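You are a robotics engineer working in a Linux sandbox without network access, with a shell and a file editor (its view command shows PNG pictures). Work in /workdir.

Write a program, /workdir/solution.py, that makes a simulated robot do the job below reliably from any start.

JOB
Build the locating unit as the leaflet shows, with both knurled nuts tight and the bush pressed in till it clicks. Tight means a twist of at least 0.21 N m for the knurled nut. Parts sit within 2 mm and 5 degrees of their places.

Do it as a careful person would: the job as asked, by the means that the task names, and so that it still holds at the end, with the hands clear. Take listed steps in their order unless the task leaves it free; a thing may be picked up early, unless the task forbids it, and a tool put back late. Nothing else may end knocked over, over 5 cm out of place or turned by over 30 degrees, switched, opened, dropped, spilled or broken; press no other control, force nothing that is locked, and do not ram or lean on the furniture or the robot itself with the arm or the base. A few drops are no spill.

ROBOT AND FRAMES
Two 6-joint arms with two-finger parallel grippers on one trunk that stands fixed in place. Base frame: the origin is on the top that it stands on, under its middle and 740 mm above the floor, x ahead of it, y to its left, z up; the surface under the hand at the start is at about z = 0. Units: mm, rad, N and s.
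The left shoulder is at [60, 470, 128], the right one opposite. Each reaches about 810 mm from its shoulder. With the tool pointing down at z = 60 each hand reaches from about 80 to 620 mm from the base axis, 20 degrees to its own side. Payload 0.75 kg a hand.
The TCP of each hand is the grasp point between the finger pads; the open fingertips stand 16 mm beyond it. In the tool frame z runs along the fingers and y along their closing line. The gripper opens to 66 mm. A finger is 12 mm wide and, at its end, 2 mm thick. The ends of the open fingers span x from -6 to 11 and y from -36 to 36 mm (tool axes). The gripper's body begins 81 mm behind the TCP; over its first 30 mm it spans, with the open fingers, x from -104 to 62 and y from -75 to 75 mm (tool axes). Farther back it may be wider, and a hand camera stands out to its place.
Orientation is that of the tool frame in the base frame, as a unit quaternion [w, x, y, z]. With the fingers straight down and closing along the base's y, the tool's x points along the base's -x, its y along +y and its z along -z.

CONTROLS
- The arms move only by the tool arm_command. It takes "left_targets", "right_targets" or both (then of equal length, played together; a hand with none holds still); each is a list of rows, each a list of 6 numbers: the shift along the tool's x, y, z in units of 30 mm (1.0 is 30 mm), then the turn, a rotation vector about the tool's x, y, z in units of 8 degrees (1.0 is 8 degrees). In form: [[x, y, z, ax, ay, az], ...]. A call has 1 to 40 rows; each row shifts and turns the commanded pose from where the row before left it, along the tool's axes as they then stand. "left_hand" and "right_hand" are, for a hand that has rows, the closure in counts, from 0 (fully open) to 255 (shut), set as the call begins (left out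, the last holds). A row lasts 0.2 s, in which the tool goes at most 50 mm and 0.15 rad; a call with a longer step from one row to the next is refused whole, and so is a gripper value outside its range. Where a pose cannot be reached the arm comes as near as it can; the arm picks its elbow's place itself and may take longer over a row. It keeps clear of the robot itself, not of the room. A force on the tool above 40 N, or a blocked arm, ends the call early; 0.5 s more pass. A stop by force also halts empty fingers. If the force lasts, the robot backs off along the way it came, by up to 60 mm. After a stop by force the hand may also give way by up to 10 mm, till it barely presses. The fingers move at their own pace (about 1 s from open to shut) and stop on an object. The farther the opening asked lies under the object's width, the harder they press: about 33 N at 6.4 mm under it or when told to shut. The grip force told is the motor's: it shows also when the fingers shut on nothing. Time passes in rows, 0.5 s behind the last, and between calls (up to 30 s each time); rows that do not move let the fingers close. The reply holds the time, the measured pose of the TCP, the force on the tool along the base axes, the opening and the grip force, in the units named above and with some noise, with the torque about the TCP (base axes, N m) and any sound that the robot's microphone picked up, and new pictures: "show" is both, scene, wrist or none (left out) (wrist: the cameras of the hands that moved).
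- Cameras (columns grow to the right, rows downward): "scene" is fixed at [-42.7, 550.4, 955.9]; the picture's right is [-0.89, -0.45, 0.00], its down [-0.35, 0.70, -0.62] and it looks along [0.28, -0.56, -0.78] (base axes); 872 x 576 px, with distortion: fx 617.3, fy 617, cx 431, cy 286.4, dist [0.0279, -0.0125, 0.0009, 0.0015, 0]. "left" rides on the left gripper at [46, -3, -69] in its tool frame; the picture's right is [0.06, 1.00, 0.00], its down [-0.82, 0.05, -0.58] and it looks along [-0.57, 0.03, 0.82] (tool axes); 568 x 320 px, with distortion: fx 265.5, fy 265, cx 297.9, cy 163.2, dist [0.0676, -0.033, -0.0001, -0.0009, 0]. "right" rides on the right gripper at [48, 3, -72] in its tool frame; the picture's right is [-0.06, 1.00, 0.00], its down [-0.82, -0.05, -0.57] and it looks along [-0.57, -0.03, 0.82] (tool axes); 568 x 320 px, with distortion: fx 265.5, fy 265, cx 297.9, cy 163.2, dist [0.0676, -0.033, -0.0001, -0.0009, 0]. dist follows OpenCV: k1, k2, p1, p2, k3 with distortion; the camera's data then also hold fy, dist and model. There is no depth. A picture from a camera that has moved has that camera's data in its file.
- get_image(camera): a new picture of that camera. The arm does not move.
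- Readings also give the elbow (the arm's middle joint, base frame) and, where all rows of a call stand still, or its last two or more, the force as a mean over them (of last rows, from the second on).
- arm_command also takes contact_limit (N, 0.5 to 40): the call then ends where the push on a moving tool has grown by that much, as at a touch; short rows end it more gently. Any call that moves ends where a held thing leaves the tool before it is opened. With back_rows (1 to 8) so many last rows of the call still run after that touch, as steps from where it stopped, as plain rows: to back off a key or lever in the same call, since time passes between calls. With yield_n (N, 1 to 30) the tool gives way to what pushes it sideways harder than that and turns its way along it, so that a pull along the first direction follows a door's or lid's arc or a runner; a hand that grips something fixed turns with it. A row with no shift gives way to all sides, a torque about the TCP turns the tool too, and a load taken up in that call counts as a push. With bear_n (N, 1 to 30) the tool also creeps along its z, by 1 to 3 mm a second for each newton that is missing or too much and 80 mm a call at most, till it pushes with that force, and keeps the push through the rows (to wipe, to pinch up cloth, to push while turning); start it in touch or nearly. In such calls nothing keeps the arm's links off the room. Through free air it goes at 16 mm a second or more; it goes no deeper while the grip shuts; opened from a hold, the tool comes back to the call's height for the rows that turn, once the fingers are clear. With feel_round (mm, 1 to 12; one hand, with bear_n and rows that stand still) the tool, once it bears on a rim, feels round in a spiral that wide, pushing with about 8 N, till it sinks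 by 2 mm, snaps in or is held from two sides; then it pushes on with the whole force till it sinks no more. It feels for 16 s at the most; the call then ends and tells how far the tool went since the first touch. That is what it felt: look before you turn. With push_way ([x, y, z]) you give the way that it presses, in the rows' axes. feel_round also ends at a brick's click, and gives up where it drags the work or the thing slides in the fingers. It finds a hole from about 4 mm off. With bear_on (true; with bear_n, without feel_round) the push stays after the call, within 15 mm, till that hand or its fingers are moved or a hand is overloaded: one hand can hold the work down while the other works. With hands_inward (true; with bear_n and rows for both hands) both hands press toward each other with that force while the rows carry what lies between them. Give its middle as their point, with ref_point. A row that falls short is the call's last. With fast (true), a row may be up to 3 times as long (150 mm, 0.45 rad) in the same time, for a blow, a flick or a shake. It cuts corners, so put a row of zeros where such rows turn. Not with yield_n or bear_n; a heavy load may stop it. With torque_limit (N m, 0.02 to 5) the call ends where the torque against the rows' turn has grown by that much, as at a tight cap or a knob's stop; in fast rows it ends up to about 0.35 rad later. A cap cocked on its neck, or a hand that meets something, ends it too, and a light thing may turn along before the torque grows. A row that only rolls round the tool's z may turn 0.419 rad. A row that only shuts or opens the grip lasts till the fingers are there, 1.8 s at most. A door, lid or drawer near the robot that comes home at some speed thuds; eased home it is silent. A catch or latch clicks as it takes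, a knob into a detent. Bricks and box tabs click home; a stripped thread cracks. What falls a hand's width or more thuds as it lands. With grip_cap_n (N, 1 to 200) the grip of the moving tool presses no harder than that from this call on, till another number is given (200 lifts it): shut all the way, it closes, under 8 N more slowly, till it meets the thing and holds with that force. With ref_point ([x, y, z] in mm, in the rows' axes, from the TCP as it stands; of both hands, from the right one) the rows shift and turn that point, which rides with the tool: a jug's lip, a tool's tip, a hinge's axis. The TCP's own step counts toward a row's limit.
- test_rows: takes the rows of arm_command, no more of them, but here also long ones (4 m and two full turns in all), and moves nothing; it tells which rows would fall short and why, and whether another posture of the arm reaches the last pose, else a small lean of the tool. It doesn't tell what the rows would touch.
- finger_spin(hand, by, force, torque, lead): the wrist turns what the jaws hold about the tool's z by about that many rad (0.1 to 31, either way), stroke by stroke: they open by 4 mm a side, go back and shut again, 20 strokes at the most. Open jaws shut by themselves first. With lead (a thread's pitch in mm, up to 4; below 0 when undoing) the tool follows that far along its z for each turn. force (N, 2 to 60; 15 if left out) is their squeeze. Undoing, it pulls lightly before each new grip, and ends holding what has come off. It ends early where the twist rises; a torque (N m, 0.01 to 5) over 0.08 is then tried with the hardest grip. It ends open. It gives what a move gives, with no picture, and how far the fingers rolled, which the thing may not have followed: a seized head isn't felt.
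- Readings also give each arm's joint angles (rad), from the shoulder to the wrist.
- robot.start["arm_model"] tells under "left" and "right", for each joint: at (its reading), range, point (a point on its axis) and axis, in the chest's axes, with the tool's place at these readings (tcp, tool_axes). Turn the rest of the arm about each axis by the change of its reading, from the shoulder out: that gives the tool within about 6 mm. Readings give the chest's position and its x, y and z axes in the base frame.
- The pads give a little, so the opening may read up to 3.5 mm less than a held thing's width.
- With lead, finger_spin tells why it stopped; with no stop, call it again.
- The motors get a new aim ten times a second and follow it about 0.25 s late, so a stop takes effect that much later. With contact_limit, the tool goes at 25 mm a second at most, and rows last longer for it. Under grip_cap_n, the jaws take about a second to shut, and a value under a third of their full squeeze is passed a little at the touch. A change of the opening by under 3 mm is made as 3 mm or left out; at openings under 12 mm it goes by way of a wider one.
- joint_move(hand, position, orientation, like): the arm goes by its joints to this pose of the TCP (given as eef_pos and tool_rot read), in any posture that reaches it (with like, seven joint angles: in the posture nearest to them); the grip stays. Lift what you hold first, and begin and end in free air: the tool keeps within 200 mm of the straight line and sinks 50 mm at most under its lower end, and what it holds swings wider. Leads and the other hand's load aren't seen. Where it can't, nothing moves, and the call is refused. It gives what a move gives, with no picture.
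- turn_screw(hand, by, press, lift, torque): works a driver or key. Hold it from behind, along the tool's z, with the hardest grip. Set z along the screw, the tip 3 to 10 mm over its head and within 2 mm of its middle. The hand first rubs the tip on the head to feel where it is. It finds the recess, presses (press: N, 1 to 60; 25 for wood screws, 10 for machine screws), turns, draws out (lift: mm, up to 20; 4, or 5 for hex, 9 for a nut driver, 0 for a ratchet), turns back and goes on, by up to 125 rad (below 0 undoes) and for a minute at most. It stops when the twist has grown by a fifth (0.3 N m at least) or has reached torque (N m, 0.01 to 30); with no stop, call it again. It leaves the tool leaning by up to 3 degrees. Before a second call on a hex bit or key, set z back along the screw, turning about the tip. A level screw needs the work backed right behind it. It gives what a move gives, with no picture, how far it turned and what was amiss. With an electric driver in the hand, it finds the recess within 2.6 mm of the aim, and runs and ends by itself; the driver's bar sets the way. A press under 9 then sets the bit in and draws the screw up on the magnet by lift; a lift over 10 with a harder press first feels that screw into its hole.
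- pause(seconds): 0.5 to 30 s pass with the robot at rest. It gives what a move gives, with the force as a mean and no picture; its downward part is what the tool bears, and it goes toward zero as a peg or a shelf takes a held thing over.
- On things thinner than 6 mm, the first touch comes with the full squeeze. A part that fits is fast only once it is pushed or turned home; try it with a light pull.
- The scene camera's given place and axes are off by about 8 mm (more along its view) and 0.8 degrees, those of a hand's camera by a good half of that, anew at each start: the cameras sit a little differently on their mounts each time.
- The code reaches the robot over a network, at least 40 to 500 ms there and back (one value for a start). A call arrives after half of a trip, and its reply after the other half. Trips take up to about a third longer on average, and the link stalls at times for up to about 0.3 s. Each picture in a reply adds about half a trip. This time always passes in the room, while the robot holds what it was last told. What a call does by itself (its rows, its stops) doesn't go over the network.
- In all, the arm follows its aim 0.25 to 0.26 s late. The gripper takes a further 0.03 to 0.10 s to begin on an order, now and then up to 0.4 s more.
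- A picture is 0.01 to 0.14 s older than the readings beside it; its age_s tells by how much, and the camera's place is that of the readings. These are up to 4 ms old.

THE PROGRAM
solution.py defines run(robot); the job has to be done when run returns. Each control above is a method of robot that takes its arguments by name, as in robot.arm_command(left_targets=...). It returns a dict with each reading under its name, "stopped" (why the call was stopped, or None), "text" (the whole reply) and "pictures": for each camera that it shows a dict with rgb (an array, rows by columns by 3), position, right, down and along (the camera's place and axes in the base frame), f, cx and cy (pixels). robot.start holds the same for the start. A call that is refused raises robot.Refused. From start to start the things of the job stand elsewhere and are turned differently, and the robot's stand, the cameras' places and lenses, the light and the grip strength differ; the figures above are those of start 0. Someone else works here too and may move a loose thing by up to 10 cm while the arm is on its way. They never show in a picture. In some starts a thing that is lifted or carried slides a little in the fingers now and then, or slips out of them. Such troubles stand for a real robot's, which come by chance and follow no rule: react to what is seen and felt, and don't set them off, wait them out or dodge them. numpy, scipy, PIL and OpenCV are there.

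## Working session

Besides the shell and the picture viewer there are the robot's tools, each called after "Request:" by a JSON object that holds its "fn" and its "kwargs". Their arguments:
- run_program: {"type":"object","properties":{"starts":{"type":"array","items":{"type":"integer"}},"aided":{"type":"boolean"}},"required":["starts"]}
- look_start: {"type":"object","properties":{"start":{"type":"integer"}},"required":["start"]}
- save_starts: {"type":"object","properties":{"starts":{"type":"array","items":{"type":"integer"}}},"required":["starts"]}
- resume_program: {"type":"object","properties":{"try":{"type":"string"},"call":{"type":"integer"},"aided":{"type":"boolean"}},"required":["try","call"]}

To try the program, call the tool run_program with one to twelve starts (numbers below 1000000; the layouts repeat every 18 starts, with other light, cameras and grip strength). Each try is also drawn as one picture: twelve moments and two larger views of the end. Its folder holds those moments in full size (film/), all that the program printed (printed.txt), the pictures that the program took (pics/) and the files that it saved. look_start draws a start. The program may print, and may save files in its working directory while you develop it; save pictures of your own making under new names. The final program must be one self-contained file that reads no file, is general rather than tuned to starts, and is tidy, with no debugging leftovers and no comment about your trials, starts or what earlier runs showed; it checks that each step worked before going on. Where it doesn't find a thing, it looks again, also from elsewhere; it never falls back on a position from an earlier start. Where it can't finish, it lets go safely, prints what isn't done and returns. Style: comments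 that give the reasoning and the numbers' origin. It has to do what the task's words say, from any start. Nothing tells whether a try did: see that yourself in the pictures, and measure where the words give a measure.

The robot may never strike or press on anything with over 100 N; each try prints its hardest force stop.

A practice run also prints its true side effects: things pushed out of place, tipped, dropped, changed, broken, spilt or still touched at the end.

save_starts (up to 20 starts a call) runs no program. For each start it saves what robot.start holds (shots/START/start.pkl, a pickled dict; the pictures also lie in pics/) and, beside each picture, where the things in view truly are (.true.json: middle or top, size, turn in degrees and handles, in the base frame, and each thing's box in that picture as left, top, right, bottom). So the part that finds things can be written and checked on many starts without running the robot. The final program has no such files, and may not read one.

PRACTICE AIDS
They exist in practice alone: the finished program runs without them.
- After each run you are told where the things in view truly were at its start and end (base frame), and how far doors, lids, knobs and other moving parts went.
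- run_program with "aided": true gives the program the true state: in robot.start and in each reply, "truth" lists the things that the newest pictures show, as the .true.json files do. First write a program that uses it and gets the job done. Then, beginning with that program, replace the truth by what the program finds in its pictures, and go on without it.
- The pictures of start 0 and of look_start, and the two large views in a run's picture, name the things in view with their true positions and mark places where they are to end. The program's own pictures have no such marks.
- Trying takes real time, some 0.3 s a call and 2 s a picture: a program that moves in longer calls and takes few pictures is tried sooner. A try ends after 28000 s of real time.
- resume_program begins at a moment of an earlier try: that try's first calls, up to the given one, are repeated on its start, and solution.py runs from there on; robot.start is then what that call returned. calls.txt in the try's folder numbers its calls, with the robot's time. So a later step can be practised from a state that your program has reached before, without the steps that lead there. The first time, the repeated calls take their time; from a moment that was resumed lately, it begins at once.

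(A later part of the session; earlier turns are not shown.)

```bash
cd /workdir && cat src/f_plan.py && sed -n 1,300p src/g_job.py
```

```text
# ---------------------------------------------------------------------------------------------- choosing a grasp

# For each part: the width that the fingers close on, the height on the part where they touch, and how far
# their tips reach past that point.
GRIPS = {
    'dowel': (12, 55, 8), 'riser': (40, 23, 8), 'blue shim': (40, 2.5, 4), 'red shim': (40, 1.5, 4),
    'retainer': (40, 8, 5), 'washer': (26, 2, 4), 'nut': (30, 13, 9.5), 'bush': (28, 15.5, 3.5),
    'ring': (34, 7, 4.5), 'pin': (22.6, 46, 8),
}
# The same for a part that lies on its side, where the top would stop the fingertips, and for one upside down.
SIDE_GRIPS = {**GRIPS, 'dowel': (12, 53, 3), 'pin': (22.6, 46, 7), 'nut': (30, 13.5, 6)}
FLIPPED_GRIPS = {'nut': (30, 12, 6), 'bush': (22.6, 6, 4)}
STROKE = 2.8    # a nut is spun by rolling the wrist from minus this to plus this
LEANS = np.arange(-90, 91, 5) * DEG
RELAY = 4.5    # setting a part down on the way costs as much as leaning by 35 degrees at both ends
# The camera looks along a slender part that is held at this lean, and then sees least of where its foot is.
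SLENDER, END_ON = ('dowel', 'pin'), -30 * DEG
PLAY = 16    # the fingers open this much wider than a part, where there is room


class Grip:
    """How a part is pinched: with so much play for the open fingers, and a plate so far off its middle."""

    def __init__(self, kind, upness=1.0, play=PLAY, shift=0):
        flipped = upness < -0.5
        self.kind, (self.width, height, past) = kind, (GRIPS if upness > 0.5 else FLIPPED_GRIPS if flipped else SIDE_GRIPS)[kind]
        self.opening, self.pinch = self.width + play, pose((shift, 0, height), DOWN if flipped else np.eye(3))
        self.cost = (PLAY - play) / 5 + abs(shift) / (20 if 'shim' in kind else 6)
        # The pads' middle is 2 mm off the tool's axis, but a nut has to lie on that axis to be spun.
        self.reach = pose((0 if kind == 'nut' else -2, 0, past - 16))

    def tool(self, lean):
        """The tool's pose in the part's frame. It leans about the closing line; below 0 its camera is on top."""
        return self.pinch @ pose(rotation=rot_y(-lean) @ DOWN) @ self.reach


def grips_for(part):
    """Shims are light enough to be taken by an end; their shifts keep the fingers off the rails."""
    shifts = (0, 15, -15, 49, -49) if 'shim' in part.kind else (0, 20, -20) if part.shape.deck else (0,)
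    grips = [Grip(part.kind, part.shape.own[2, 2], play, shift) for shift in shifts for play in (PLAY, 9)]
    return sorted(grips, key=lambda grip: grip.cost)


class Holds:
    """The ways in which an arm can hold a part at a pose and lift it by rise: a table of costs by lean and turn.

    The fingers need so much room when the part is raised by clear. With a roll, the wrist should be near it.
    """

    def __init__(self, arm, grip, where, solids, rise=45, clear=5, least_room=3, roll=None):
        self.arm, self.grip, self.where, self.solids = arm, grip, where, solids
        self.rise, self.clear, self.least_room, self.roll = rise, clear, least_room, roll
        self.turns, self.known = np.arange(0, 2 * np.pi, SHAPES[grip.kind].period or 10 * DEG), {}

    @cached_property
    def tools(self):
        return self.where @ pose(rotation=rot_z(self.turns)) @ self.grip.tool(LEANS)[:, None]

    @cached_property
    def costs(self):
        low, high = (self.arm.reading_for(raised(self.tools, up)) for up in (0, self.rise))
        margin = np.minimum(ease(self.arm.hand, low), ease(self.arm.hand, high))
        tilt = np.arccos(np.clip(-self.tools[..., 2, 2], -1, 1)) / DEG
        # Leaning with the camera low gives a flat view, which tells least about where things are.
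        costs = tilt / np.where(self.tools[..., 2, 0] < 0, 15, 30) + 0.5 * abs(low[..., 3])
        costs += 4 * np.maximum(0, 0.25 - margin) + 5 * np.maximum(0, BENT + 0.1 - high[..., 2])
        costs += 0.1 * abs(low[..., 5]) if self.roll is None else abs(low[..., 5] - self.roll) + np.where(LEANS, np.inf, 0)[:, None]
        if self.grip.kind in SLENDER:
            costs += 1.3 * np.maximum(0, 1 - ((LEANS[:, None] - END_ON) / (22 * DEG)) ** 2)
        for tool in self.arm.tried:
            # The trace is over 2.75 for orientations within 29 degrees of each other.
            alike = (self.tools[..., :3, :3] * tool[:3, :3]).sum((-1, -2)) > 2.75
            costs += 1.5 * alike * (np.linalg.norm(self.tools[..., :3, 3] - tool[:3, 3], axis=-1) < 12)
        # The fingers close level, unless a plate lies aslant and leaves no choice.
        level = abs(self.tools[..., 2, 1]) < (0.6 if SHAPES[self.grip.kind].period else 0.15)
        return np.where((margin > 0) & level & (tilt < 66), costs, np.inf)

    @cached_property
    def bounds(self):
        return self.costs.min(1)

    def best(self, index):
        """(cost, turn) of the best hold at one lean, now with the room around the hand and the camera's view."""
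        if index not in self.known:
            rims = SHAPES[self.grip.kind].fixed_edges[:, :3]
            foot, best = apply(raised(self.where, self.rise - 15), rims[rims[:, 2] < rims[:, 2].min() + 1]), (np.inf, None)
            for k in np.argsort(self.costs[index]):
                cost, tool = self.costs[index, k], self.tools[index, k]
                if cost >= best[0]:
                    break
                room = self.arm.room(raised(tool, self.clear), self.grip.opening, self.solids)
                if room > self.least_room and self.arm.admits(tool):
                    # The part's foot should be in sight as it enters or leaves its seat.
                    hidden = self.solids.hide(foot, apply(raised(tool, self.rise - 15), self.arm.camera.local[:3, 3]))
                    best = min(best, (cost + max(0, 10 - room) / 4 + 2 * hidden.mean(), self.turns[k]))
            self.known[index] = best
        return self.known[index]


class Plan:
    """Carries a part to a place in one grasp: the lean, and the turn about the part's axis at both ends."""

    def __init__(self, cost=np.inf, arm=None, grip=None, place=None, lean=0.0, take_turn=0.0, put_turn=0.0):
        self.cost, self.arm, self.grip, self.place = cost, arm, grip, place
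        self.lean, self.take_turn, self.put_turn = lean, take_turn, put_turn


def carry(takes, puts, extra, best):
    """The cheapest plan, given each arm's holds at the start and at the place, an extra cost and a plan to beat."""
    for take, put in zip(takes, puts):
        if extra >= best.cost or extra + take.bounds.min() >= best.cost:
            continue
        for index in np.argsort(take.bounds + put.bounds):
            if extra + take.bounds[index] + put.bounds[index] >= best.cost:
                break
            cost = extra + put.best(index)[0]
            if cost + take.bounds[index] < best.cost and cost + take.best(index)[0] < best.cost:
                best = Plan(cost + take.best(index)[0], take.arm, take.grip, put.where, LEANS[index], take.best(index)[1], put.best(index)[1])
    return best


def free_spots(world, part, near, room=28):
    """Places on the bare top with room for a part and the fingers around it, the nearest and roomiest first."""
    spots = GRID[::5, ::5].reshape(-1, 3)
    bare = 5 * cv2.distanceTransform(cv2.medianBlur(world.bare.astype(np.uint8), 3), cv2.DIST_L2, 3)[::5, ::5].ravel().clip(0, 99)
    free = np.minimum(world.solids(without=[part]).distance(spots + (0, 0, 5)), bare + 8) - part.shape.radius
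    off_turrets = np.min([np.linalg.norm((spots - SHOULDER[hand])[:, :2], axis=1) for hand in HANDS], axis=0) > 250
    order = np.argsort(np.linalg.norm(spots - near, axis=1) - 2 * np.minimum(free, 60))
    return spots[order][(off_turrets & (free > room))[order]]


def plan_for(world, arms, part, place, depth, least_room):
    """The best way to a seat that lies so deep under its entry. It may lead to a spot where a hand takes it on."""
    solids, roll, best = world.solids(without=[part]), -STROKE if part.kind == 'nut' else None, Plan()

    def holds(grip, where, **options):
        return [Holds(arm, grip, where, solids, **options) for arm in arms]

    def seats(grip):
        return holds(grip, place, rise=depth + 19, clear=np.clip(depth - 5, 5, 9), least_room=2, roll=roll)

    takes = {grip: holds(grip, part.pose @ part.shape.own, least_room=least_room) for grip in grips_for(part)}
    if not any(take.best(index)[0] < np.inf for each in takes.values() for take in each for index in np.argsort(take.bounds)):
        return best
    for grip, take in takes.items():
        best = carry(take, seats(grip), grip.cost, best)
    spots, again = free_spots(world, part, place[:3, 3])[:80], [Grip(part.kind, play=play) for play in (PLAY, 9)]
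    ends = {grip: seats(grip) for grip in again}
    for spot in spots:
        halt, onward = pose(spot, place[:3, :3]), Plan(best.cost - RELAY - 0.7)
        for grip, end in ends.items():
            onward = carry(holds(grip, halt), end, grip.cost, onward)
        for grip, take in takes.items() if onward.arm else ():
            best = carry(take, holds(grip, halt), grip.cost + RELAY + onward.cost, best)
    # What can't be set upright in one grasp is first laid on its side, somewhere and somehow that it can, with room to roll.
    if not best.arm and isinstance(part.shape, Toppled):
        side = Grip(part.kind, 0)
        for spot in [*free_spots(world, part, place[:3, 3], 60)[:30], *spots[:20]]:
            if best.arm and np.linalg.norm(spot - best.place[:3, 3]) > 80:
                break
            upright = holds(side, pose(spot))
            for turn in np.arange(8) * np.pi / 4:
                halt = pose(spot, rot_z(turn)) @ TOPPLED[part.kind][0].own
                onward = carry(holds(side, halt), upright, 0, Plan(best.cost - 0.7))
                for grip, take in takes.items() if onward.arm else ():
                    best = carry(take, holds(grip, halt), grip.cost + onward.cost, best)
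    return best


# ---------------------------------------------------------------------------------------------- finding things

WANTED = {kind: 2 if kind in ('nut', 'washer', 'dowel') else 1 for kind in LANDMARKS + PARTS}
# The cells that a hand can reach, leaning by up to 65 degrees; behind the arms' feet the top ends.
REACH = np.min([np.linalg.norm((CELLS - SHOULDER[hand])[..., :2], axis=2) for hand in HANDS], axis=0)
WORK_AREA = (REACH > 120) & (REACH < 700) & (CELLS[..., 0] > np.where(abs(CELLS[..., 1]) < 400, -60, 100))
# The job takes some 400 moves. After this many, trying on is unlikely to help.
MOST_MOVES = 1000


class Bench:
    """Both arms and what is known of the top in front of them."""

    def __init__(self, robot):
        self.world = World()
        self.arms = [Arm(robot, self.world, hand) for hand in HANDS]
        self.last_seen = {}

    @property
    def base(self):
        return self.world.all('base')[0]

    def use(self, arm):
        """One arm works at a time, with the other out of its way."""
        if sum(each.moves for each in self.arms) > MOST_MOVES:
            raise Stuck('it has taken too long')
        for other in self.arms:
            if other is not arm:
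                other.park()
        return arm

    def missing(self, kinds):
        return [kind for kind in kinds if len(self.world.all(kind)) < WANTED[kind]]

    def lose(self, part):
        self.last_seen[part.kind] = part.pose[:3, 3]
        self.world.drop(part)

    def view_from(self, arm, tools):
        """A view from the first of these poses that the arm can get to; or None."""
        for tool in itertools.islice(tools, 3):
            try:
                return self.use(arm).travel(tool, opening=66, look=True)
            except Trouble:
                for each in self.arms:
                    each.regain_track()
        return None

    def views_of(self, place, distance, tilt, turns, leeway=40):
        """Views of a place, taken as they are asked for: one for each turn of the nearer hand, then of the other."""
        for arm in sorted(self.arms, key=lambda arm: np.linalg.norm(SHOULDER[arm.hand] - place) + 0.2 * np.linalg.norm(arm.aim[:3, 3] - place)):
            for turn in turns:
                view = self.view_from(arm, arm.viewpoints(place, distance, tilt, turn, leeway))
                if view:
                    self.orient(view)
                    yield view

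    def orient(self, view):
        """Corrects the arm's errors on the things that stand fast, and gives those that it saw."""
        found = [landmark for landmark in self.world.all('base') + self.world.all('board') if self.world.track(view, landmark)]
        for landmark in found:
            landmark.credit += np.linalg.norm(landmark.pose[:3, 3] - view.camera.pose[:3, 3]) < 420
        self.world.note_bare_top(view)
        return found

    def discover(self, view, kinds, astray=False):
        for kind in kinds:
            while self.missing([kind]) and (find := self.world.search(view, kind, astray)):
                self.world.enter(kind, *find)
                t, m = self.world.all(kind)[-1], find[0]  # dbg
                print(f'    found {kind} {t.pose[:3, 3].round()} up {t.shape.own[2, 2]:.1f} aslant {find[2] is ASLANT} q {m.quality:.2f} r {m.rims:.2f} c {m.colour:.2f} seen {m.seen:.2f} d {m.pose[2, 3]:.0f}')  # dbg

    def overlook(self):
        """Finds the big things from a height that clears the leaflet, wherever it stands."""
        for (swing, radius), arm in itertools.product(((50, 380), (30, 380), (65, 340), (45, 460), (10, 320), (40, 240)), self.arms[::-1]):
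            if not self.missing(LANDMARKS):
                break
            turn = rot_z(swing * DEG * (1 if arm.hand == 'right' else -1))
            tool = pose(SHOULDER[arm.hand] + turn @ (radius, 0, 210), turn @ rot_y(-12 * DEG) @ DOWN)
            view = self.view_from(arm, [tool])
            if view:
                view = arm.find_fingers(view)
                self.orient(view)
                self.discover(view, LANDMARKS)

    def doubt(self, arm):
        """Makes the filter less sure of itself, as a false fit may have misled it."""
        self.world.fade(arm.joints, 1, np.full(6, 1.2 * DEG))
        for thing in self.world.loose(LANDMARKS):
            self.world.fade(thing, 1, spread(8, 0, 0, 1.5))

    def calibrate(self, arm):
        """Finds the arm's errors from views of the base, or else of the board, and its camera's mount from its fingers."""
        seen = 0
        for landmark in self.world.all('base') + self.world.all('board'):
            for distance, tilt, turn in ((300, 15, 0), (250, 30, -65), (230, 5, -130), (230, 20, 0), (250, 30, 65), (230, 5, 130), (260, 15, -20)):
                view = self.view_from(arm, arm.viewpoints(landmark.pose[:3, 3] + (0, 0, BASE_TOP), distance, tilt, turn, 20))
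                if view and landmark in self.orient(arm.find_fingers(view)):
                    seen += 1
                elif view:
                    self.doubt(arm)
            if seen >= 4:
                return

    def survey(self, kinds, near, turn, astray):
        """Looks where these kinds can be, first near a place, until none is missing or all has been seen."""
        cells = CELLS.reshape(-1, 3)
        fitting = np.any([list(map(bool, self.world.postures(kind, cells[:, :2], astray))) for kind in kinds], axis=0)
        fitting &= self.world.solids().distance(cells + (0, 0, 150)) > 0
        unseen, weight = WORK_AREA & fitting.reshape(WORK_AREA.shape), np.exp(-np.linalg.norm(CELLS - near, axis=2) / 250)
        views = 0
        while self.missing(kinds) and unseen.any() and views < 25:
            farthest = min(450, *map(sight, self.missing(kinds)))
            place = cells[(cv2.GaussianBlur(unseen * weight, (0, 0), 3) * unseen).argmax()]
            unseen &= np.linalg.norm(CELLS - place, axis=2) > 65
            for view in itertools.islice(self.views_of(place + (0, 0, 20), 0.68 * farthest, 20, [turn], 160), 1):
                self.world.review(view)
                self.discover(view, kinds, astray)
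                unseen &= ~self.world.shown(view, farthest)
                views += 1

    def confirm(self, kinds):
        """Looks from other sides at what was seen only once. From afar, a piece of the leaflet can pass for the board."""
        for thing in self.world.loose(kinds):
            distance, tilt, turns = (330, 15, (0, -65)) if thing.kind in LANDMARKS else (210, 30, (70, -70))
            views = self.views_of(apply(thing.pose, thing.shape.skin.mean(0)), distance, tilt, turns)
            while thing.credit == 1 and (view := next(views, None)):
                self.world.review(view)
            if thing.credit == 1 and thing.kind in LANDMARKS:
                self.world.drop(thing)
                for arm in self.arms:
                    self.doubt(arm)

    def find(self, kinds, near, astray=False):
        """Searches in rounds, each from another side; the later ones also take parts that aren't where they are kept."""
        for turn, anywhere in ((0, astray), (80, astray), (-80, True), (140, True)):
            self.survey(kinds, near, turn, anywhere)
            self.confirm(kinds)

    def prepare(self):
        """Calibrates both arms and finds everything, so that no hand comes low near something unknown."""
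        for arm in self.arms:
            arm.regain_track()
            arm.follow(arm.upright_path(arm.aim, 330))
        self.overlook()
        self.find(['base', 'board'], np.array([300, 0, 0]))
        if self.missing(['base', 'board']):
            raise Stuck('the base plate and the parts board were not both found')
        for arm in self.arms:
            self.calibrate(arm)
        self.find(ON_BOARD, self.world.all('board')[0].pose[:3, 3])
        self.find([kind for kind in PARTS if kind not in ON_BOARD], self.base.pose[:3, 3])


# ---------------------------------------------------------------------------------------------- the job

# How well a part's pose in the hand is known before a picture of it.
IN_HAND = np.array([0.8, 0.4, 0.8, 0.6 * DEG, 0.8 * DEG, 0.6 * DEG])
# A nut starts on the thread 9 mm over its seat and goes down by 1.5 mm a turn. By the count of its turns it meets the
# washer with 0.2 to 0.4 mm to go; LAST_TURN leaves a margin on that.
THREAD, PITCH, LAST_TURN = 9.0, 1.5, 1.1
# Twists as read, which is with some 0.06 N m of friction. Over SEATED the nut bears on its washer. It is turned to the
# higher of TIGHT; the lower, still well over the 0.21 N m asked, will do where the fingers slip first.
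SEATED, TIGHT = 0.16, (0.33, 0.38)
# The fingers open this wide round a nut, so as not to turn it back, though the hand wanders by some mm as it rolls.
ROUND_NUT = 50


class Step:
    """A part's seat in the base's frame, and the heights of its underside where it first and last can catch."""

    def __init__(self, kind, y, seat, entry, snag=None):
        self.kind, self.entry, self.part, self.done = kind, entry, None, False
        self.seat = pose((0, y, seat), rot_z(np.pi / 2))
        # A held part's height is known to some 3 mm; halfway down from its last snag it is surely past it.
        self.inside = seat + np.clip(((snag or entry) - seat) / 2, 3.5, 8)
        # How low it is carried. A nut stops on its thread; the bush would roll out of the grip under a long push.
        self.last = {'nut': entry - 3.5, 'bush': entry - 8}.get(kind, seat - 1.5)
        self.rise = 0.0    # of a nut: how far it has yet to go


def leaflet_steps(side):
    """The leaflet's order; the green shim is spare. Of each pair, the one on the given side comes first."""
    plates = (('riser', 24), ('blue shim', 54), ('red shim', 59), ('retainer', 62))
    return ([Step('dowel', y * DOWEL_Y, 4, BASE_TOP) for y in (side, -side)]
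            + [Step(kind, 0, seat, STUD_TOP, 69) for kind, seat in plates]
            + [Step('washer', y * STUD_Y, 76, STUD_TOP) for y in (side, -side)]
            + [Step('nut', y * STUD_Y, 80, STUD_TOP) for y in (side, -side)]
            + [Step('bush', 0, 63, 76), Step('ring', 0, 80, 80), Step('pin', 0, 65, 92, 80)])


class Job(Bench):
    def __init__(self, robot):
        super().__init__(robot)
        self.steps = leaflet_steps(1)

    def prepare(self):
        """Pairs are begun on the side away from the parts board, so that no part is carried over its twin."""
        super().prepare()
        self.steps = leaflet_steps(1 if apply(inverse(self.base.pose), self.world.all('board')[0].pose[:3, 3])[1] < 0 else -1)

    def fitted(self, kind):
        return next(step.part for step in self.steps if step.kind == kind)

    def seat(self, step):
        """Where a part belongs. The last three line up with the retainer, which has some play on the dowels."""
        shift = self.fitted('retainer').local[:2, 3] if step.kind in ('bush', 'ring', 'pin') else (0, 0)
        return self.base.pose @ pose((*shift, 0)) @ step.seat

    def orient_on_unit(self, view):
        for thing in [self.base] + [step.part for step in self.steps if step.done][-4:]:
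            self.world.track(view, thing)

    # ---- taking and setting down

    def close_look(self, arm, part, hold, distance, opening):
        """A pose over a hold. A camera that leans low would look past the part from there, so it backs off instead."""
        tool = part.pose @ hold
        up = min(distance, 15 / max(-tool[2, 0], 0.01))
        behind = raised(tool, up) @ pose((0, 0, up - distance))
        fits = ease(arm.hand, arm.reading_for(behind)) > 0 and arm.room(behind, opening, self.world.solids(without=[part])) > 5
        return arm.within_reach(behind if fits else raised(tool, distance))

    def take(self, part, plan):
        """Picks a part up, with two close looks at it on the way, as someone may have moved it."""
        arm, grip = self.use(plan.arm), plan.grip
        frame = part.shape.own @ pose(rotation=rot_z(plan.take_turn))
        hold = frame @ grip.tool(plan.lean)
        arm.tried.append(part.pose @ hold)
        for distance in (90, 40):
            target = self.close_look(arm, part, hold, distance, grip.opening)
            view = arm.travel(target, opening=grip.opening, look=True) if distance == 90 else arm.approach(target, look=True)
            self.world.fade(part, 1, spread(1, 0, 0, 1))
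            if self.world.turned_over(view, part):
                raise Trouble('it is upside down')
            if not self.world.track(view, part) and self.world.in_sight(view, part):
                self.lose(part)
                raise Trouble('it is not where it was')
        arm.learn()
        arm.approach(raised(part.pose @ hold, 25), beyond=17)
        arm.learn()
        arm.glide(part.pose @ hold)
        arm.follow([], opening=0)
        arm.follow([])
        arm.grip = grip
        if not arm.holding:
            self.lose(part)
            arm.follow([], opening=min(max(arm.width + 8, grip.opening), 66))
            raise Trouble('the fingers have not closed on it')
        # The fingers have centred the part and squared it to themselves; along them it is where it was.
        meant = inverse(grip.tool(plan.lean))
        slip = between(meant, inverse(arm.tool.pose) @ part.pose @ frame) * (1, 0, 1, 0, 1, 0)
        self.world.put(part, moved(meant, slip), np.zeros(6), arm.tool)
        self.world.fade(part, 1, IN_HAND, grip.pinch)
        arm.held, arm.bias, part.shape = part, np.zeros(6), SHAPES[part.kind]
        arm.glide(raised(arm.aim, 25))
        self.check_hold(arm, arm.glide(arm.within_reach(raised(arm.aim, 20)), 8, look=True))

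    def check_hold(self, arm, view):
        if not arm.holding:
            raise Trouble('it has slipped out')
        self.world.track_held(arm.mask(view, outline_only=True), arm.held, arm.grip.pinch)

    @staticmethod
    def tool_for(arm, place):
        """The tool's pose that brings the held part to a place."""
        return place @ inverse(arm.held.local)

    def set_down(self, arm, place):
        """Puts the held part on the top. One that is laid on its side may roll, so it has to be found again."""
        part = arm.held
        self.check_hold(arm, arm.travel(arm.within_reach(raised(self.tool_for(arm, place), 30)), look=True))
        arm.approach(raised(self.tool_for(arm, place), 8))
        arm.learn()
        arm.glide(raised(self.tool_for(arm, place), -1.5), 2)
        arm.follow([], opening=arm.grip.width + 12)
        arm.held = None
        self.world.put(part, pose((*part.pose[:2, 3], 0), rot_z(heading(part.pose[:3, 0]))), spread(2, 0.3, 0.2, 3))
        if place[2, 2] < 0.9:
            self.lose(part)
        arm.glide(arm.within_reach(raised(arm.aim, 40)), 6)

    def put_aside(self, arm):
        """Sets the held part down on a free spot, upright if the hand can do that."""
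        part, solids = arm.held, self.world.solids(without=[arm.held])
        ways = [shape.own @ pose(rotation=rot_z(turn)) for shape in [part.shape] + TOPPLED.get(part.kind, []) for turn in (0, np.pi)]
        turns = heading(part.pose[:3, 0]) + np.array([0, 30, -30, 60, -60, 90]) * DEG
        for way, spot, turn in itertools.product(ways, free_spots(self.world, part, arm.aim[:3, 3])[:150], turns):
            place = pose(spot, rot_z(turn)) @ way
            tool = self.tool_for(arm, place)
            if (min(ease(arm.hand, arm.reading_for(raised(tool, up))) for up in (0, 45)) > 0.1
                    and arm.room(raised(tool, 5), arm.width + PLAY, solids) > 1):
                return self.set_down(arm, place)
        raise Trouble(f'there is no room to set the {part.kind} down')

    @staticmethod
    def withdraw(arm, opening, **options):
        """Opens the hand and lifts it into free air."""
        if opening:
            arm.follow([], opening=opening)
```

```bash
cd /workdir && sed -n 301,670p src/g_job.py
```

```text
        view = arm.glide(arm.within_reach(raised(arm.aim, 35)), 5, **options)
        arm.regain_track()
        return view

    # ---- putting a part in

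    def watch(self, arm, view):
        """Measures the held part and the unit in one view."""
        self.check_hold(arm, view)
        self.orient_on_unit(view)

    def mouth(self, step):
        """How far beside its seat a part has to enter. The pin first passes the ring, which lies loose on the bush."""
        return (self.fitted('ring').pose - self.seat(step))[:2, 3] if step.kind == 'pin' else np.zeros(2)

    def doubt_ring(self, step):
        """A pin that has been tried, or has fallen, may have pushed the ring."""
        if step.kind == 'pin':
            self.world.fade(self.fitted('ring'), 1, spread(2, 0, 0, 0))

    def insert(self, arm, step, turn):
        """Lines the held part up over its seat and lowers it in; each new try feels farther around."""
        part, planned, level = arm.held, arm.held.local, step.seat[2, 3]

        def seat(height, aside=(0, 0)):
            return self.tool_for(arm, pose((*aside, height - level)) @ self.seat(step) @ pose(rotation=rot_z(turn)))

        self.watch(arm, arm.travel(arm.within_reach(seat(step.entry + 35)), look=True))
        arm.learn()
        arm.tried.append(seat(level))
        for radius in (1.5, 2.5, 2.5, 4):
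            # Each move ends about a millimetre off by chance; the chamfers take up to 1.5 mm.
            for allowed in (0.7, 0.9, 1.1, 1.3, 1.5):
                if abs(between(planned, part.local)[4]) > 25 * DEG:
                    raise Trouble('it has swung round in the fingers')
                self.watch(arm, arm.approach(seat(step.entry + 5, self.mouth(step)), look=True))
                arm.learn()
                miss = between(seat(step.entry + 5, self.mouth(step)) @ part.local, part.pose)
                print(f'    over the seat, off by {miss[:3].round(2)} mm {(miss[3:] / DEG).round(2)} deg', self.mouth(step).round(1))  # dbg
                if np.linalg.norm(miss[:2]) < allowed and np.linalg.norm(miss[3:]) < 1.5 * DEG:
                    break
            # The part is let go a little early where the fingers would meet the unit.
            solids, last = self.world.solids(without=[part]), step.last
            while arm.room(seat(last), arm.width + 1, solids) < 0.8 and last < step.entry:
                last += 0.5
            self.lower(arm, step, seat, last, radius)
            self.doubt_ring(step)
            self.watch(arm, arm.look())
            miss = between(self.seat(step) @ pose(rotation=rot_z(turn)), part.pose)
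            print(f'    end: part at {miss.round(3)}')  # dbg
            # Nothing guides the ring; any other part that is this low is on its stud or in its hole.
            low = miss[2] + level < (step.entry - 3.5 if step.kind == 'bush' else max(last + 5, step.inside))
            if low and np.linalg.norm(miss[:2]) < (1.5 if step.kind == 'ring' else radius + 2):
                return
            arm.glide(raised(arm.aim, max(step.entry + 12 - (arm.aim @ part.local)[2, 3], 8)))
        raise Trouble('it does not go in')

    def lower(self, arm, step, seat, last, radius):
        """Lowers the held part in stages to a last height, or as far as it will go."""
        part, mouth = arm.held, self.mouth(step)
        aside = mouth

        def caught(lag=3.5):
            """The arm is soft, so a part that catches shows as the hand staying behind."""
            return part.pose[2, 3] > max(height + lag, step.inside)

        for height in [*np.arange(step.entry - 5, last + 2, -10), last]:
            arm.glide(seat(height, aside))
            print(f'    lowered to {height:.1f}, lag {part.pose[2, 3] - height:.2f}, off {between(seat(height, aside) @ part.local, part.pose)[:2].round(2)}', arm.reply[arm.hand + '_contact_force'])  # dbg
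            # The bush has so little play that it catches every other time, and too near this height to tell.
            if step.kind == 'bush' and height > step.last:
                self.wiggle(arm, 1.3)
                print(f'    wiggled anyway, lag {part.pose[2, 3] - height:.2f}')  # dbg
            # A slender part would only swing in the fingers if it were dragged about.
            for size in () if step.kind in SLENDER else (1.5, 2.5):
                if caught():
                    self.wiggle(arm, size)
                    print(f'    wiggled, lag {part.pose[2, 3] - height:.2f}')  # dbg
            # Failing that, it is lifted and tried at places around.
            for place in [aside + radius * np.array([np.cos(a), np.sin(a)]) for a in np.array([0, 3, 1, 4, 2, 5]) * np.pi / 3]:
                if caught() and step.kind == 'pin':
                    # Each push on its foot may swing the pin, and the next one would swing it more.
                    self.check_hold(arm, arm.look())
                    if part.pose[2, 2] < np.cos(5 * DEG):
                        return
                if caught():
                    aside, clear = place, part.pose[2, 3] + 4
                    arm.follow(arm.line(arm.aim, raised(arm.aim, clear - height), 4) + arm.line(seat(clear + 1, aside), seat(height, aside), 3))
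                    print(f'    pecked at {aside.round(1)}, lag {part.pose[2, 3] - height:.2f}')  # dbg
            if caught(5):
                return
            if mouth.any():
                aside, mouth = aside - mouth, np.zeros(2)
                arm.glide(seat(height - 2, aside))

    @staticmethod
    def wiggle(arm, radius):
        """Circles the tool while it bears lightly, so that the part's chamfer finds the hole."""
        centre = arm.aim
        poses = [pose(radius * np.array([np.cos(a), np.sin(a), 0])) @ centre for a in np.arange(9) * np.pi / 4]
        arm.follow([arm.reading_for(each) for each in poses + [centre]])

    def leave_on_unit(self, arm, step):
        step.part, arm.held = arm.held, None
        step.rise = THREAD if step.kind == 'nut' else 0.0
        self.world.put(step.part, raised(step.seat, step.rise), spread(0.5, 1, 1, 0.5), self.base)

    def rise_of(self, step, view):
        """How high a part sits over its seat: 0 once a view shows it down, and None if it isn't there at all."""
        part, depth, hanging = step.part, step.entry - step.seat[2, 3], []
        ways = [(raised(step.seat, rise), spread(0.6, 3, 2, 0.7), 0.1 * (rise == 0)) for rise in np.arange(0, depth + 6, 6)]
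        if step.kind == 'bush':
            # It may also lie cocked in the mouth of its hole, with its middle 4 mm over that.
            ways += [(pose((0, 0, step.entry + 4), rot_z(way) @ rot_y(tilt * DEG) @ rot_z(np.pi / 2 - way)) @ pose((0, 0, -8.5)), spread(2, 2, 8, 1), -0.05)
                     for tilt in (18, 36) for way in np.arange(8) * np.pi / 4]
        for view in itertools.chain([view] if view else [], self.views_of(self.seat(step)[:3, 3] + (0, 0, depth / 2), 175, 35, (60, -60))):
            self.orient_on_unit(view)
            found = []
            for local, deviations, favour in ways:
                self.world.put(part, local, deviations, self.base)
                match = self.world.match(view, part)
                if match.convincing:
                    found.append((match.merit + favour, view.camera.pose @ match.pose))
            if found:
                where = max(found, key=lambda entry: entry[0])[1]
                miss = between(self.seat(step), where)
                print('    seated at', miss[:3].round(2), (miss[3:] / DEG).round(1))  # dbg
                # One view tells the height to some 2 mm, while a part that has caught hangs 6 mm high or more.
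                # The bush only has to stand straight in its hole, as it is yet to be pressed.
                if miss[2] < (7.5 if step.kind == 'bush' else 4) and np.linalg.norm(miss[3:5]) < 4 * DEG:
                    self.world.put(part, step.seat, spread(1 if step.kind == 'ring' else 0.4, 1.5 if step.kind == 'bush' else 0.2, 1 if step.kind == 'dowel' else 0.3, 0.5), self.base)
                    self.world.track(view, part)
                    return 0.0
                hanging.append(inverse(self.base.pose) @ where)
            else:  # dbg
                print('    not seen on its seat')  # dbg
            if len(hanging) == 2:
                self.world.put(part, hanging[1], spread(1, 2, 2, 1), self.base)
                return max(hanging[1][2, 3] - step.seat[2, 3], 4)
        self.world.put(part, step.seat, spread(0.5, 1, 1, 0.5), self.base)
        return None

    def check_seat(self, step, view=None, allowed=0.0):
        """Makes sure that a part has gone down. One that hangs too high counts as loose again."""
        part, rise = step.part, self.rise_of(step, view)
        if rise is not None and rise <= allowed:
            return rise
        step.part = None
        if rise is None:
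            self.lose(part)
            raise Trouble('it is not on its seat')
        self.world.put(part, part.pose, spread(1, 2, 2, 1))
        raise Trouble('it has not gone down')

    # ---- work on a part that is in

    def best_tool(self, step, hold, roll):
        """An arm and its pose for work on a seated part, given the tool's pose on it."""
        solids, options = self.world.solids(without=[step.part]), []
        leans = [0] if step.kind == 'nut' else np.arange(0, 31, 3) * DEG
        for arm, lean, turn in itertools.product(self.arms, leans, np.arange(0, 360, 10) * DEG):
            out = heading(self.seat(step)[:2, 3] - SHOULDER[arm.hand][:2])
            tool = pose(self.seat(step)[:3, 3], rot_z(out) @ rot_y(-lean) @ rot_z(turn)) @ hold
            readings = np.array([arm.reading_for(raised(tool, up)) for up in (0, 26)])
            margin = ease(arm.hand, readings).min()
            if margin > 0:
                away = np.linalg.norm(arm.aim[:3, 3] - tool[:3, 3]) > 150
                cost = lean / (3 * DEG) + abs(readings[0, 5] - roll) + 2 * away + 4 * max(0, 0.25 - margin)
                options.append((cost + 15 * max(0, BENT + 0.1 - readings[0, 2]), arm, tool))
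        for _, arm, tool in sorted(options, key=lambda option: option[0]):
            if arm.room(raised(tool, 3), ROUND_NUT if step.kind == 'nut' else 19, solids) > 2:
                return self.use(arm), tool
        raise Trouble('no hand reaches it on the unit')

    @staticmethod
    def come_over(arm, tool, opening):
        """Brings the open hand down on a pose, from wherever it is."""
        if np.linalg.norm(arm.aim[:2, 3] - tool[:2, 3]) > 6 or abs(arm.reading_for(tool) - arm.goal).max() > 0.4:
            arm.travel(arm.within_reach(raised(tool, 35)), opening=opening)
        arm.approach(raised(tool, 5), opening=opening)
        arm.learn()

    @staticmethod
    def spin(arm, step):
        """One stroke on a nut, with the full grip, as it works its way out of a light one. Tells whether it is tight."""
        start, free = arm.joints.reading[5], (step.rise - LAST_TURN) * 2 * np.pi / PITCH
        if free > 0.3:
            with suppress(Trouble):
                arm.roll(min(start + free, STROKE), wait=2, opening=0, torque_limit=0.15)
        else:
            arm.follow([], opening=0)
        # On the washer the twist grows by 1 N m a radian, and from about 0.4 N m on the fingers roll off the nut.
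        # A stop on torque comes too late for that, so the twist is read after each small turn.
        twists, bearing = [0, arm.twist], 0
        while arm.goal[5] < STROKE + (0.1 if bearing else -0.01) and bearing < 7 and np.mean(twists[-2:]) < TIGHT[1]:
            if arm.width < GRIPS['nut'][0] - 3.5:
                break
            arm.roll(arm.goal[5] + (0.05 if bearing or twists[-1] > SEATED else 0.14), wait=0)
            twists.append(arm.twist)
            bearing += bearing > 0 or np.mean(twists[-2:]) > SEATED + 0.06
            print(f'    twist {arm.twist:.2f} q6 {arm.joints.reading[5]:.3f} w {arm.width}')  # dbg
        turned = (arm.joints.reading[5] - start) / (2 * np.pi)
        step.rise = 0 if max(twists) > SEATED + 0.06 else max(step.rise - turned * PITCH, 0)
        print(f'    spun: twist {arm.twist:.2f} q6 {arm.joints.reading[5]:.2f} w {arm.width} rise {step.rise:.2f}')  # dbg
        if arm.width < GRIPS['nut'][0] - 6:
            raise Trouble('the fingers have lost it')
        return np.convolve(twists, (0.5, 0.5)).max() > TIGHT[0]

    def regrip(self, arm, step):
        """Opens on a nut, rolls back and looks at it. Tells whether the hand is still well placed for a stroke."""
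        arm.relax(self.seat(step) @ self.nut_hold(step))
        view = arm.roll(-STROKE, wait=3, opening=ROUND_NUT, look=True)
        arm.learn()
        self.orient_on_unit(view)
        self.world.put(step.part, raised(step.seat, step.rise), spread(0.4, 2.5, 0.7, 0.5), self.base)
        # A nut that is plainly higher than its turns suggest has been late to take on the thread.
        found = self.world.match(view, step.part).convincing  # dbg
        if self.world.track(view, step.part) and between(step.seat, step.part.local)[2] > step.rise + 3:
            step.rise = between(step.seat, step.part.local)[2] - 2
        miss = between(arm.tool.pose, self.seat(step) @ self.nut_hold(step))
        print(f'    stroke: found {found} nut at {between(step.seat, step.part.local).round(2)} tool miss {miss[:3].round(1)}')  # dbg
        return np.linalg.norm(miss[:2]) < 5 and abs(miss[2]) < 4.5

    @staticmethod
    def nut_hold(step):
        """The fingertips end 4 mm over the nut's foot, so that the pads cover its knurl."""
        return pose((0, 0, step.rise + 20), DOWN)

    def tighten(self, step, arm):
        """Screws a nut down, stroke by stroke; an arm that has just put it on makes the first."""
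        for _ in range(14):
            if not arm:
                arm, tool = self.best_tool(step, self.nut_hold(step), -STROKE)
                self.come_over(arm, tool, ROUND_NUT)
                arm.glide(tool)
                arm.relax(tool)
            if self.spin(arm, step):
                # The twist has shown that it is there, whether or not a view does.
                if self.rise_of(step, self.withdraw(arm, ROUND_NUT, look=True)):
                    raise Trouble('it has got tight over its seat')
                return
            if not arm.on_track:
                self.withdraw(arm, ROUND_NUT)
                arm = None
            elif not self.regrip(arm, step):
                arm = None
        raise Trouble('it does not get tight')

    @property
    def clicked(self):
        return any(sound in arm.heard for arm in self.arms for sound in ('snap', 'click'))

    def press(self, step):
        """Presses on the bush's flange with the tips of the fingers until it snaps in, which takes some 26 N."""
        # Each 3 mm past the touch add some 4 N. Should friction in the reading bring the robot's force stop too
        # early, longer strides carry a little past it.
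        for stride in (3, 9, 18):
            if self.clicked:
                return
            arm, tool = self.best_tool(step, pose((0, 0, 17), DOWN) @ pose((-3, 0, -15.5)), 0)
            self.come_over(arm, raised(tool, 6), 19.5)
            with suppress(Trouble):
                for depth in range(0, 40, stride):
                    arm.glide(raised(tool, -depth), stride / 2 if depth else 2)
                    print('    press', depth, (arm.tool.pose[:3, 3] - tool[:3, 3]).round(2), arm.reply[arm.hand + '_contact_force'], arm.heard)  # dbg
                    if self.clicked:
                        break
                arm.glide(raised(tool, 10), 5)
            self.withdraw(arm, None)
        if not self.clicked:
            raise Trouble('it has not clicked')

    # ---- the steps

    def fetch(self, step):
        """Brings a part to its seat and gives the arm that holds it there; or None if it was set down on the way."""
        if self.missing([step.kind]):
            self.find([step.kind], self.last_seen.get(step.kind, self.base.pose[:3, 3]), astray=True)
        if self.missing([step.kind]):
            raise Stuck(f'a {step.kind} was not found')
        place, depth = self.seat(step), step.entry - step.seat[2, 3]
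        # Where a dropped part leaves the fingers no room, they may graze what is beside it; the arm is soft.
        for least_room in (3, 0, -3):
            plans = {part: plan_for(self.world, self.arms, part, place, depth, least_room) for part in self.world.loose([step.kind])}
            part, plan = min(plans.items(), key=lambda entry: entry[1].cost)
            if plan.arm:
                break
        else:
            self.lose(part)
            raise Trouble('no hand can take it as it seems to lie')
        print(f'  {step.kind}: {plan.arm.hand} arm, lean {plan.lean / DEG:.0f}, cost {plan.cost:.1f}, shift {plan.grip.pinch[0, 3]}', '' if plan.place is place else 'by way of the top')  # dbg
        self.take(part, plan)
        if plan.place is not place:
            return self.set_down(plan.arm, plan.place @ pose(rotation=rot_z(plan.put_turn)))
        self.insert(plan.arm, step, plan.put_turn)
        self.leave_on_unit(plan.arm, step)
        return plan.arm

    def finish(self, step, arm):
        """Checks a part that has been put in, and tightens or presses it. The arm, if any, still holds it."""
        if step.kind == 'nut':
            if not arm:
                step.rise = max(self.check_seat(step, allowed=THREAD + 3) - 2, 0)
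            self.tighten(step, arm)
        else:
            self.check_seat(step, arm and self.withdraw(arm, arm.grip.width + 12, look=True))
        if step.kind == 'bush':
            self.press(step)
        step.done = True

    def recover(self, step=None):
        """After trouble, brings each hand into free air with nothing in it."""
        for arm in self.arms:
            if arm.held and not arm.holding:
                # What slips out over its seat may well have dropped into it.
                if step and np.linalg.norm((arm.held.pose - self.seat(step))[:2, 3]) < 8:
                    self.leave_on_unit(arm, step)
                else:
                    self.lose(arm.held)
                    arm.held = None
            if arm.aim[2, 3] < 160 or not arm.on_track:
                self.withdraw(arm, None if arm.held else min(arm.width + 10, 66))
            if arm.held:
                self.put_aside(arm)

    def do(self, step):
        troubled = False
        for arm in self.arms:
            arm.tried = []
        for _ in range(16):
            try:
                if troubled:
                    self.recover(step)
                troubled = False
                arm = None if step.part else self.fetch(step)
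                if step.part:
                    return self.finish(step, arm)
            except Trouble as trouble:
                print(f'{step.kind}: {trouble}')
                self.doubt_ring(step)
                troubled = True
        raise Stuck(f'the {step.kind} could not be fitted')

    def leave(self):
        """Sets down what is held and takes both hands out of the way."""
        for _ in range(3):
            try:
                self.recover()
                for arm in self.arms:
                    arm.park()
                return
            except Trouble as trouble:
                print(f'Clearing the hands: {trouble}')


def run(robot):
    cv2.setNumThreads(1)    # the pictures are small, and the world goes on for as long as any thread computes
    job = Job(robot)
    try:
        job.prepare()
        for step in job.steps:
            job.do(step)
        print('The locating unit is built.')
    except (Trouble, Stuck) as reason:
        print(f'Stopped, as {reason}. Not done:', ', '.join(step.kind for step in job.steps if not step.done))
    job.leave()
```

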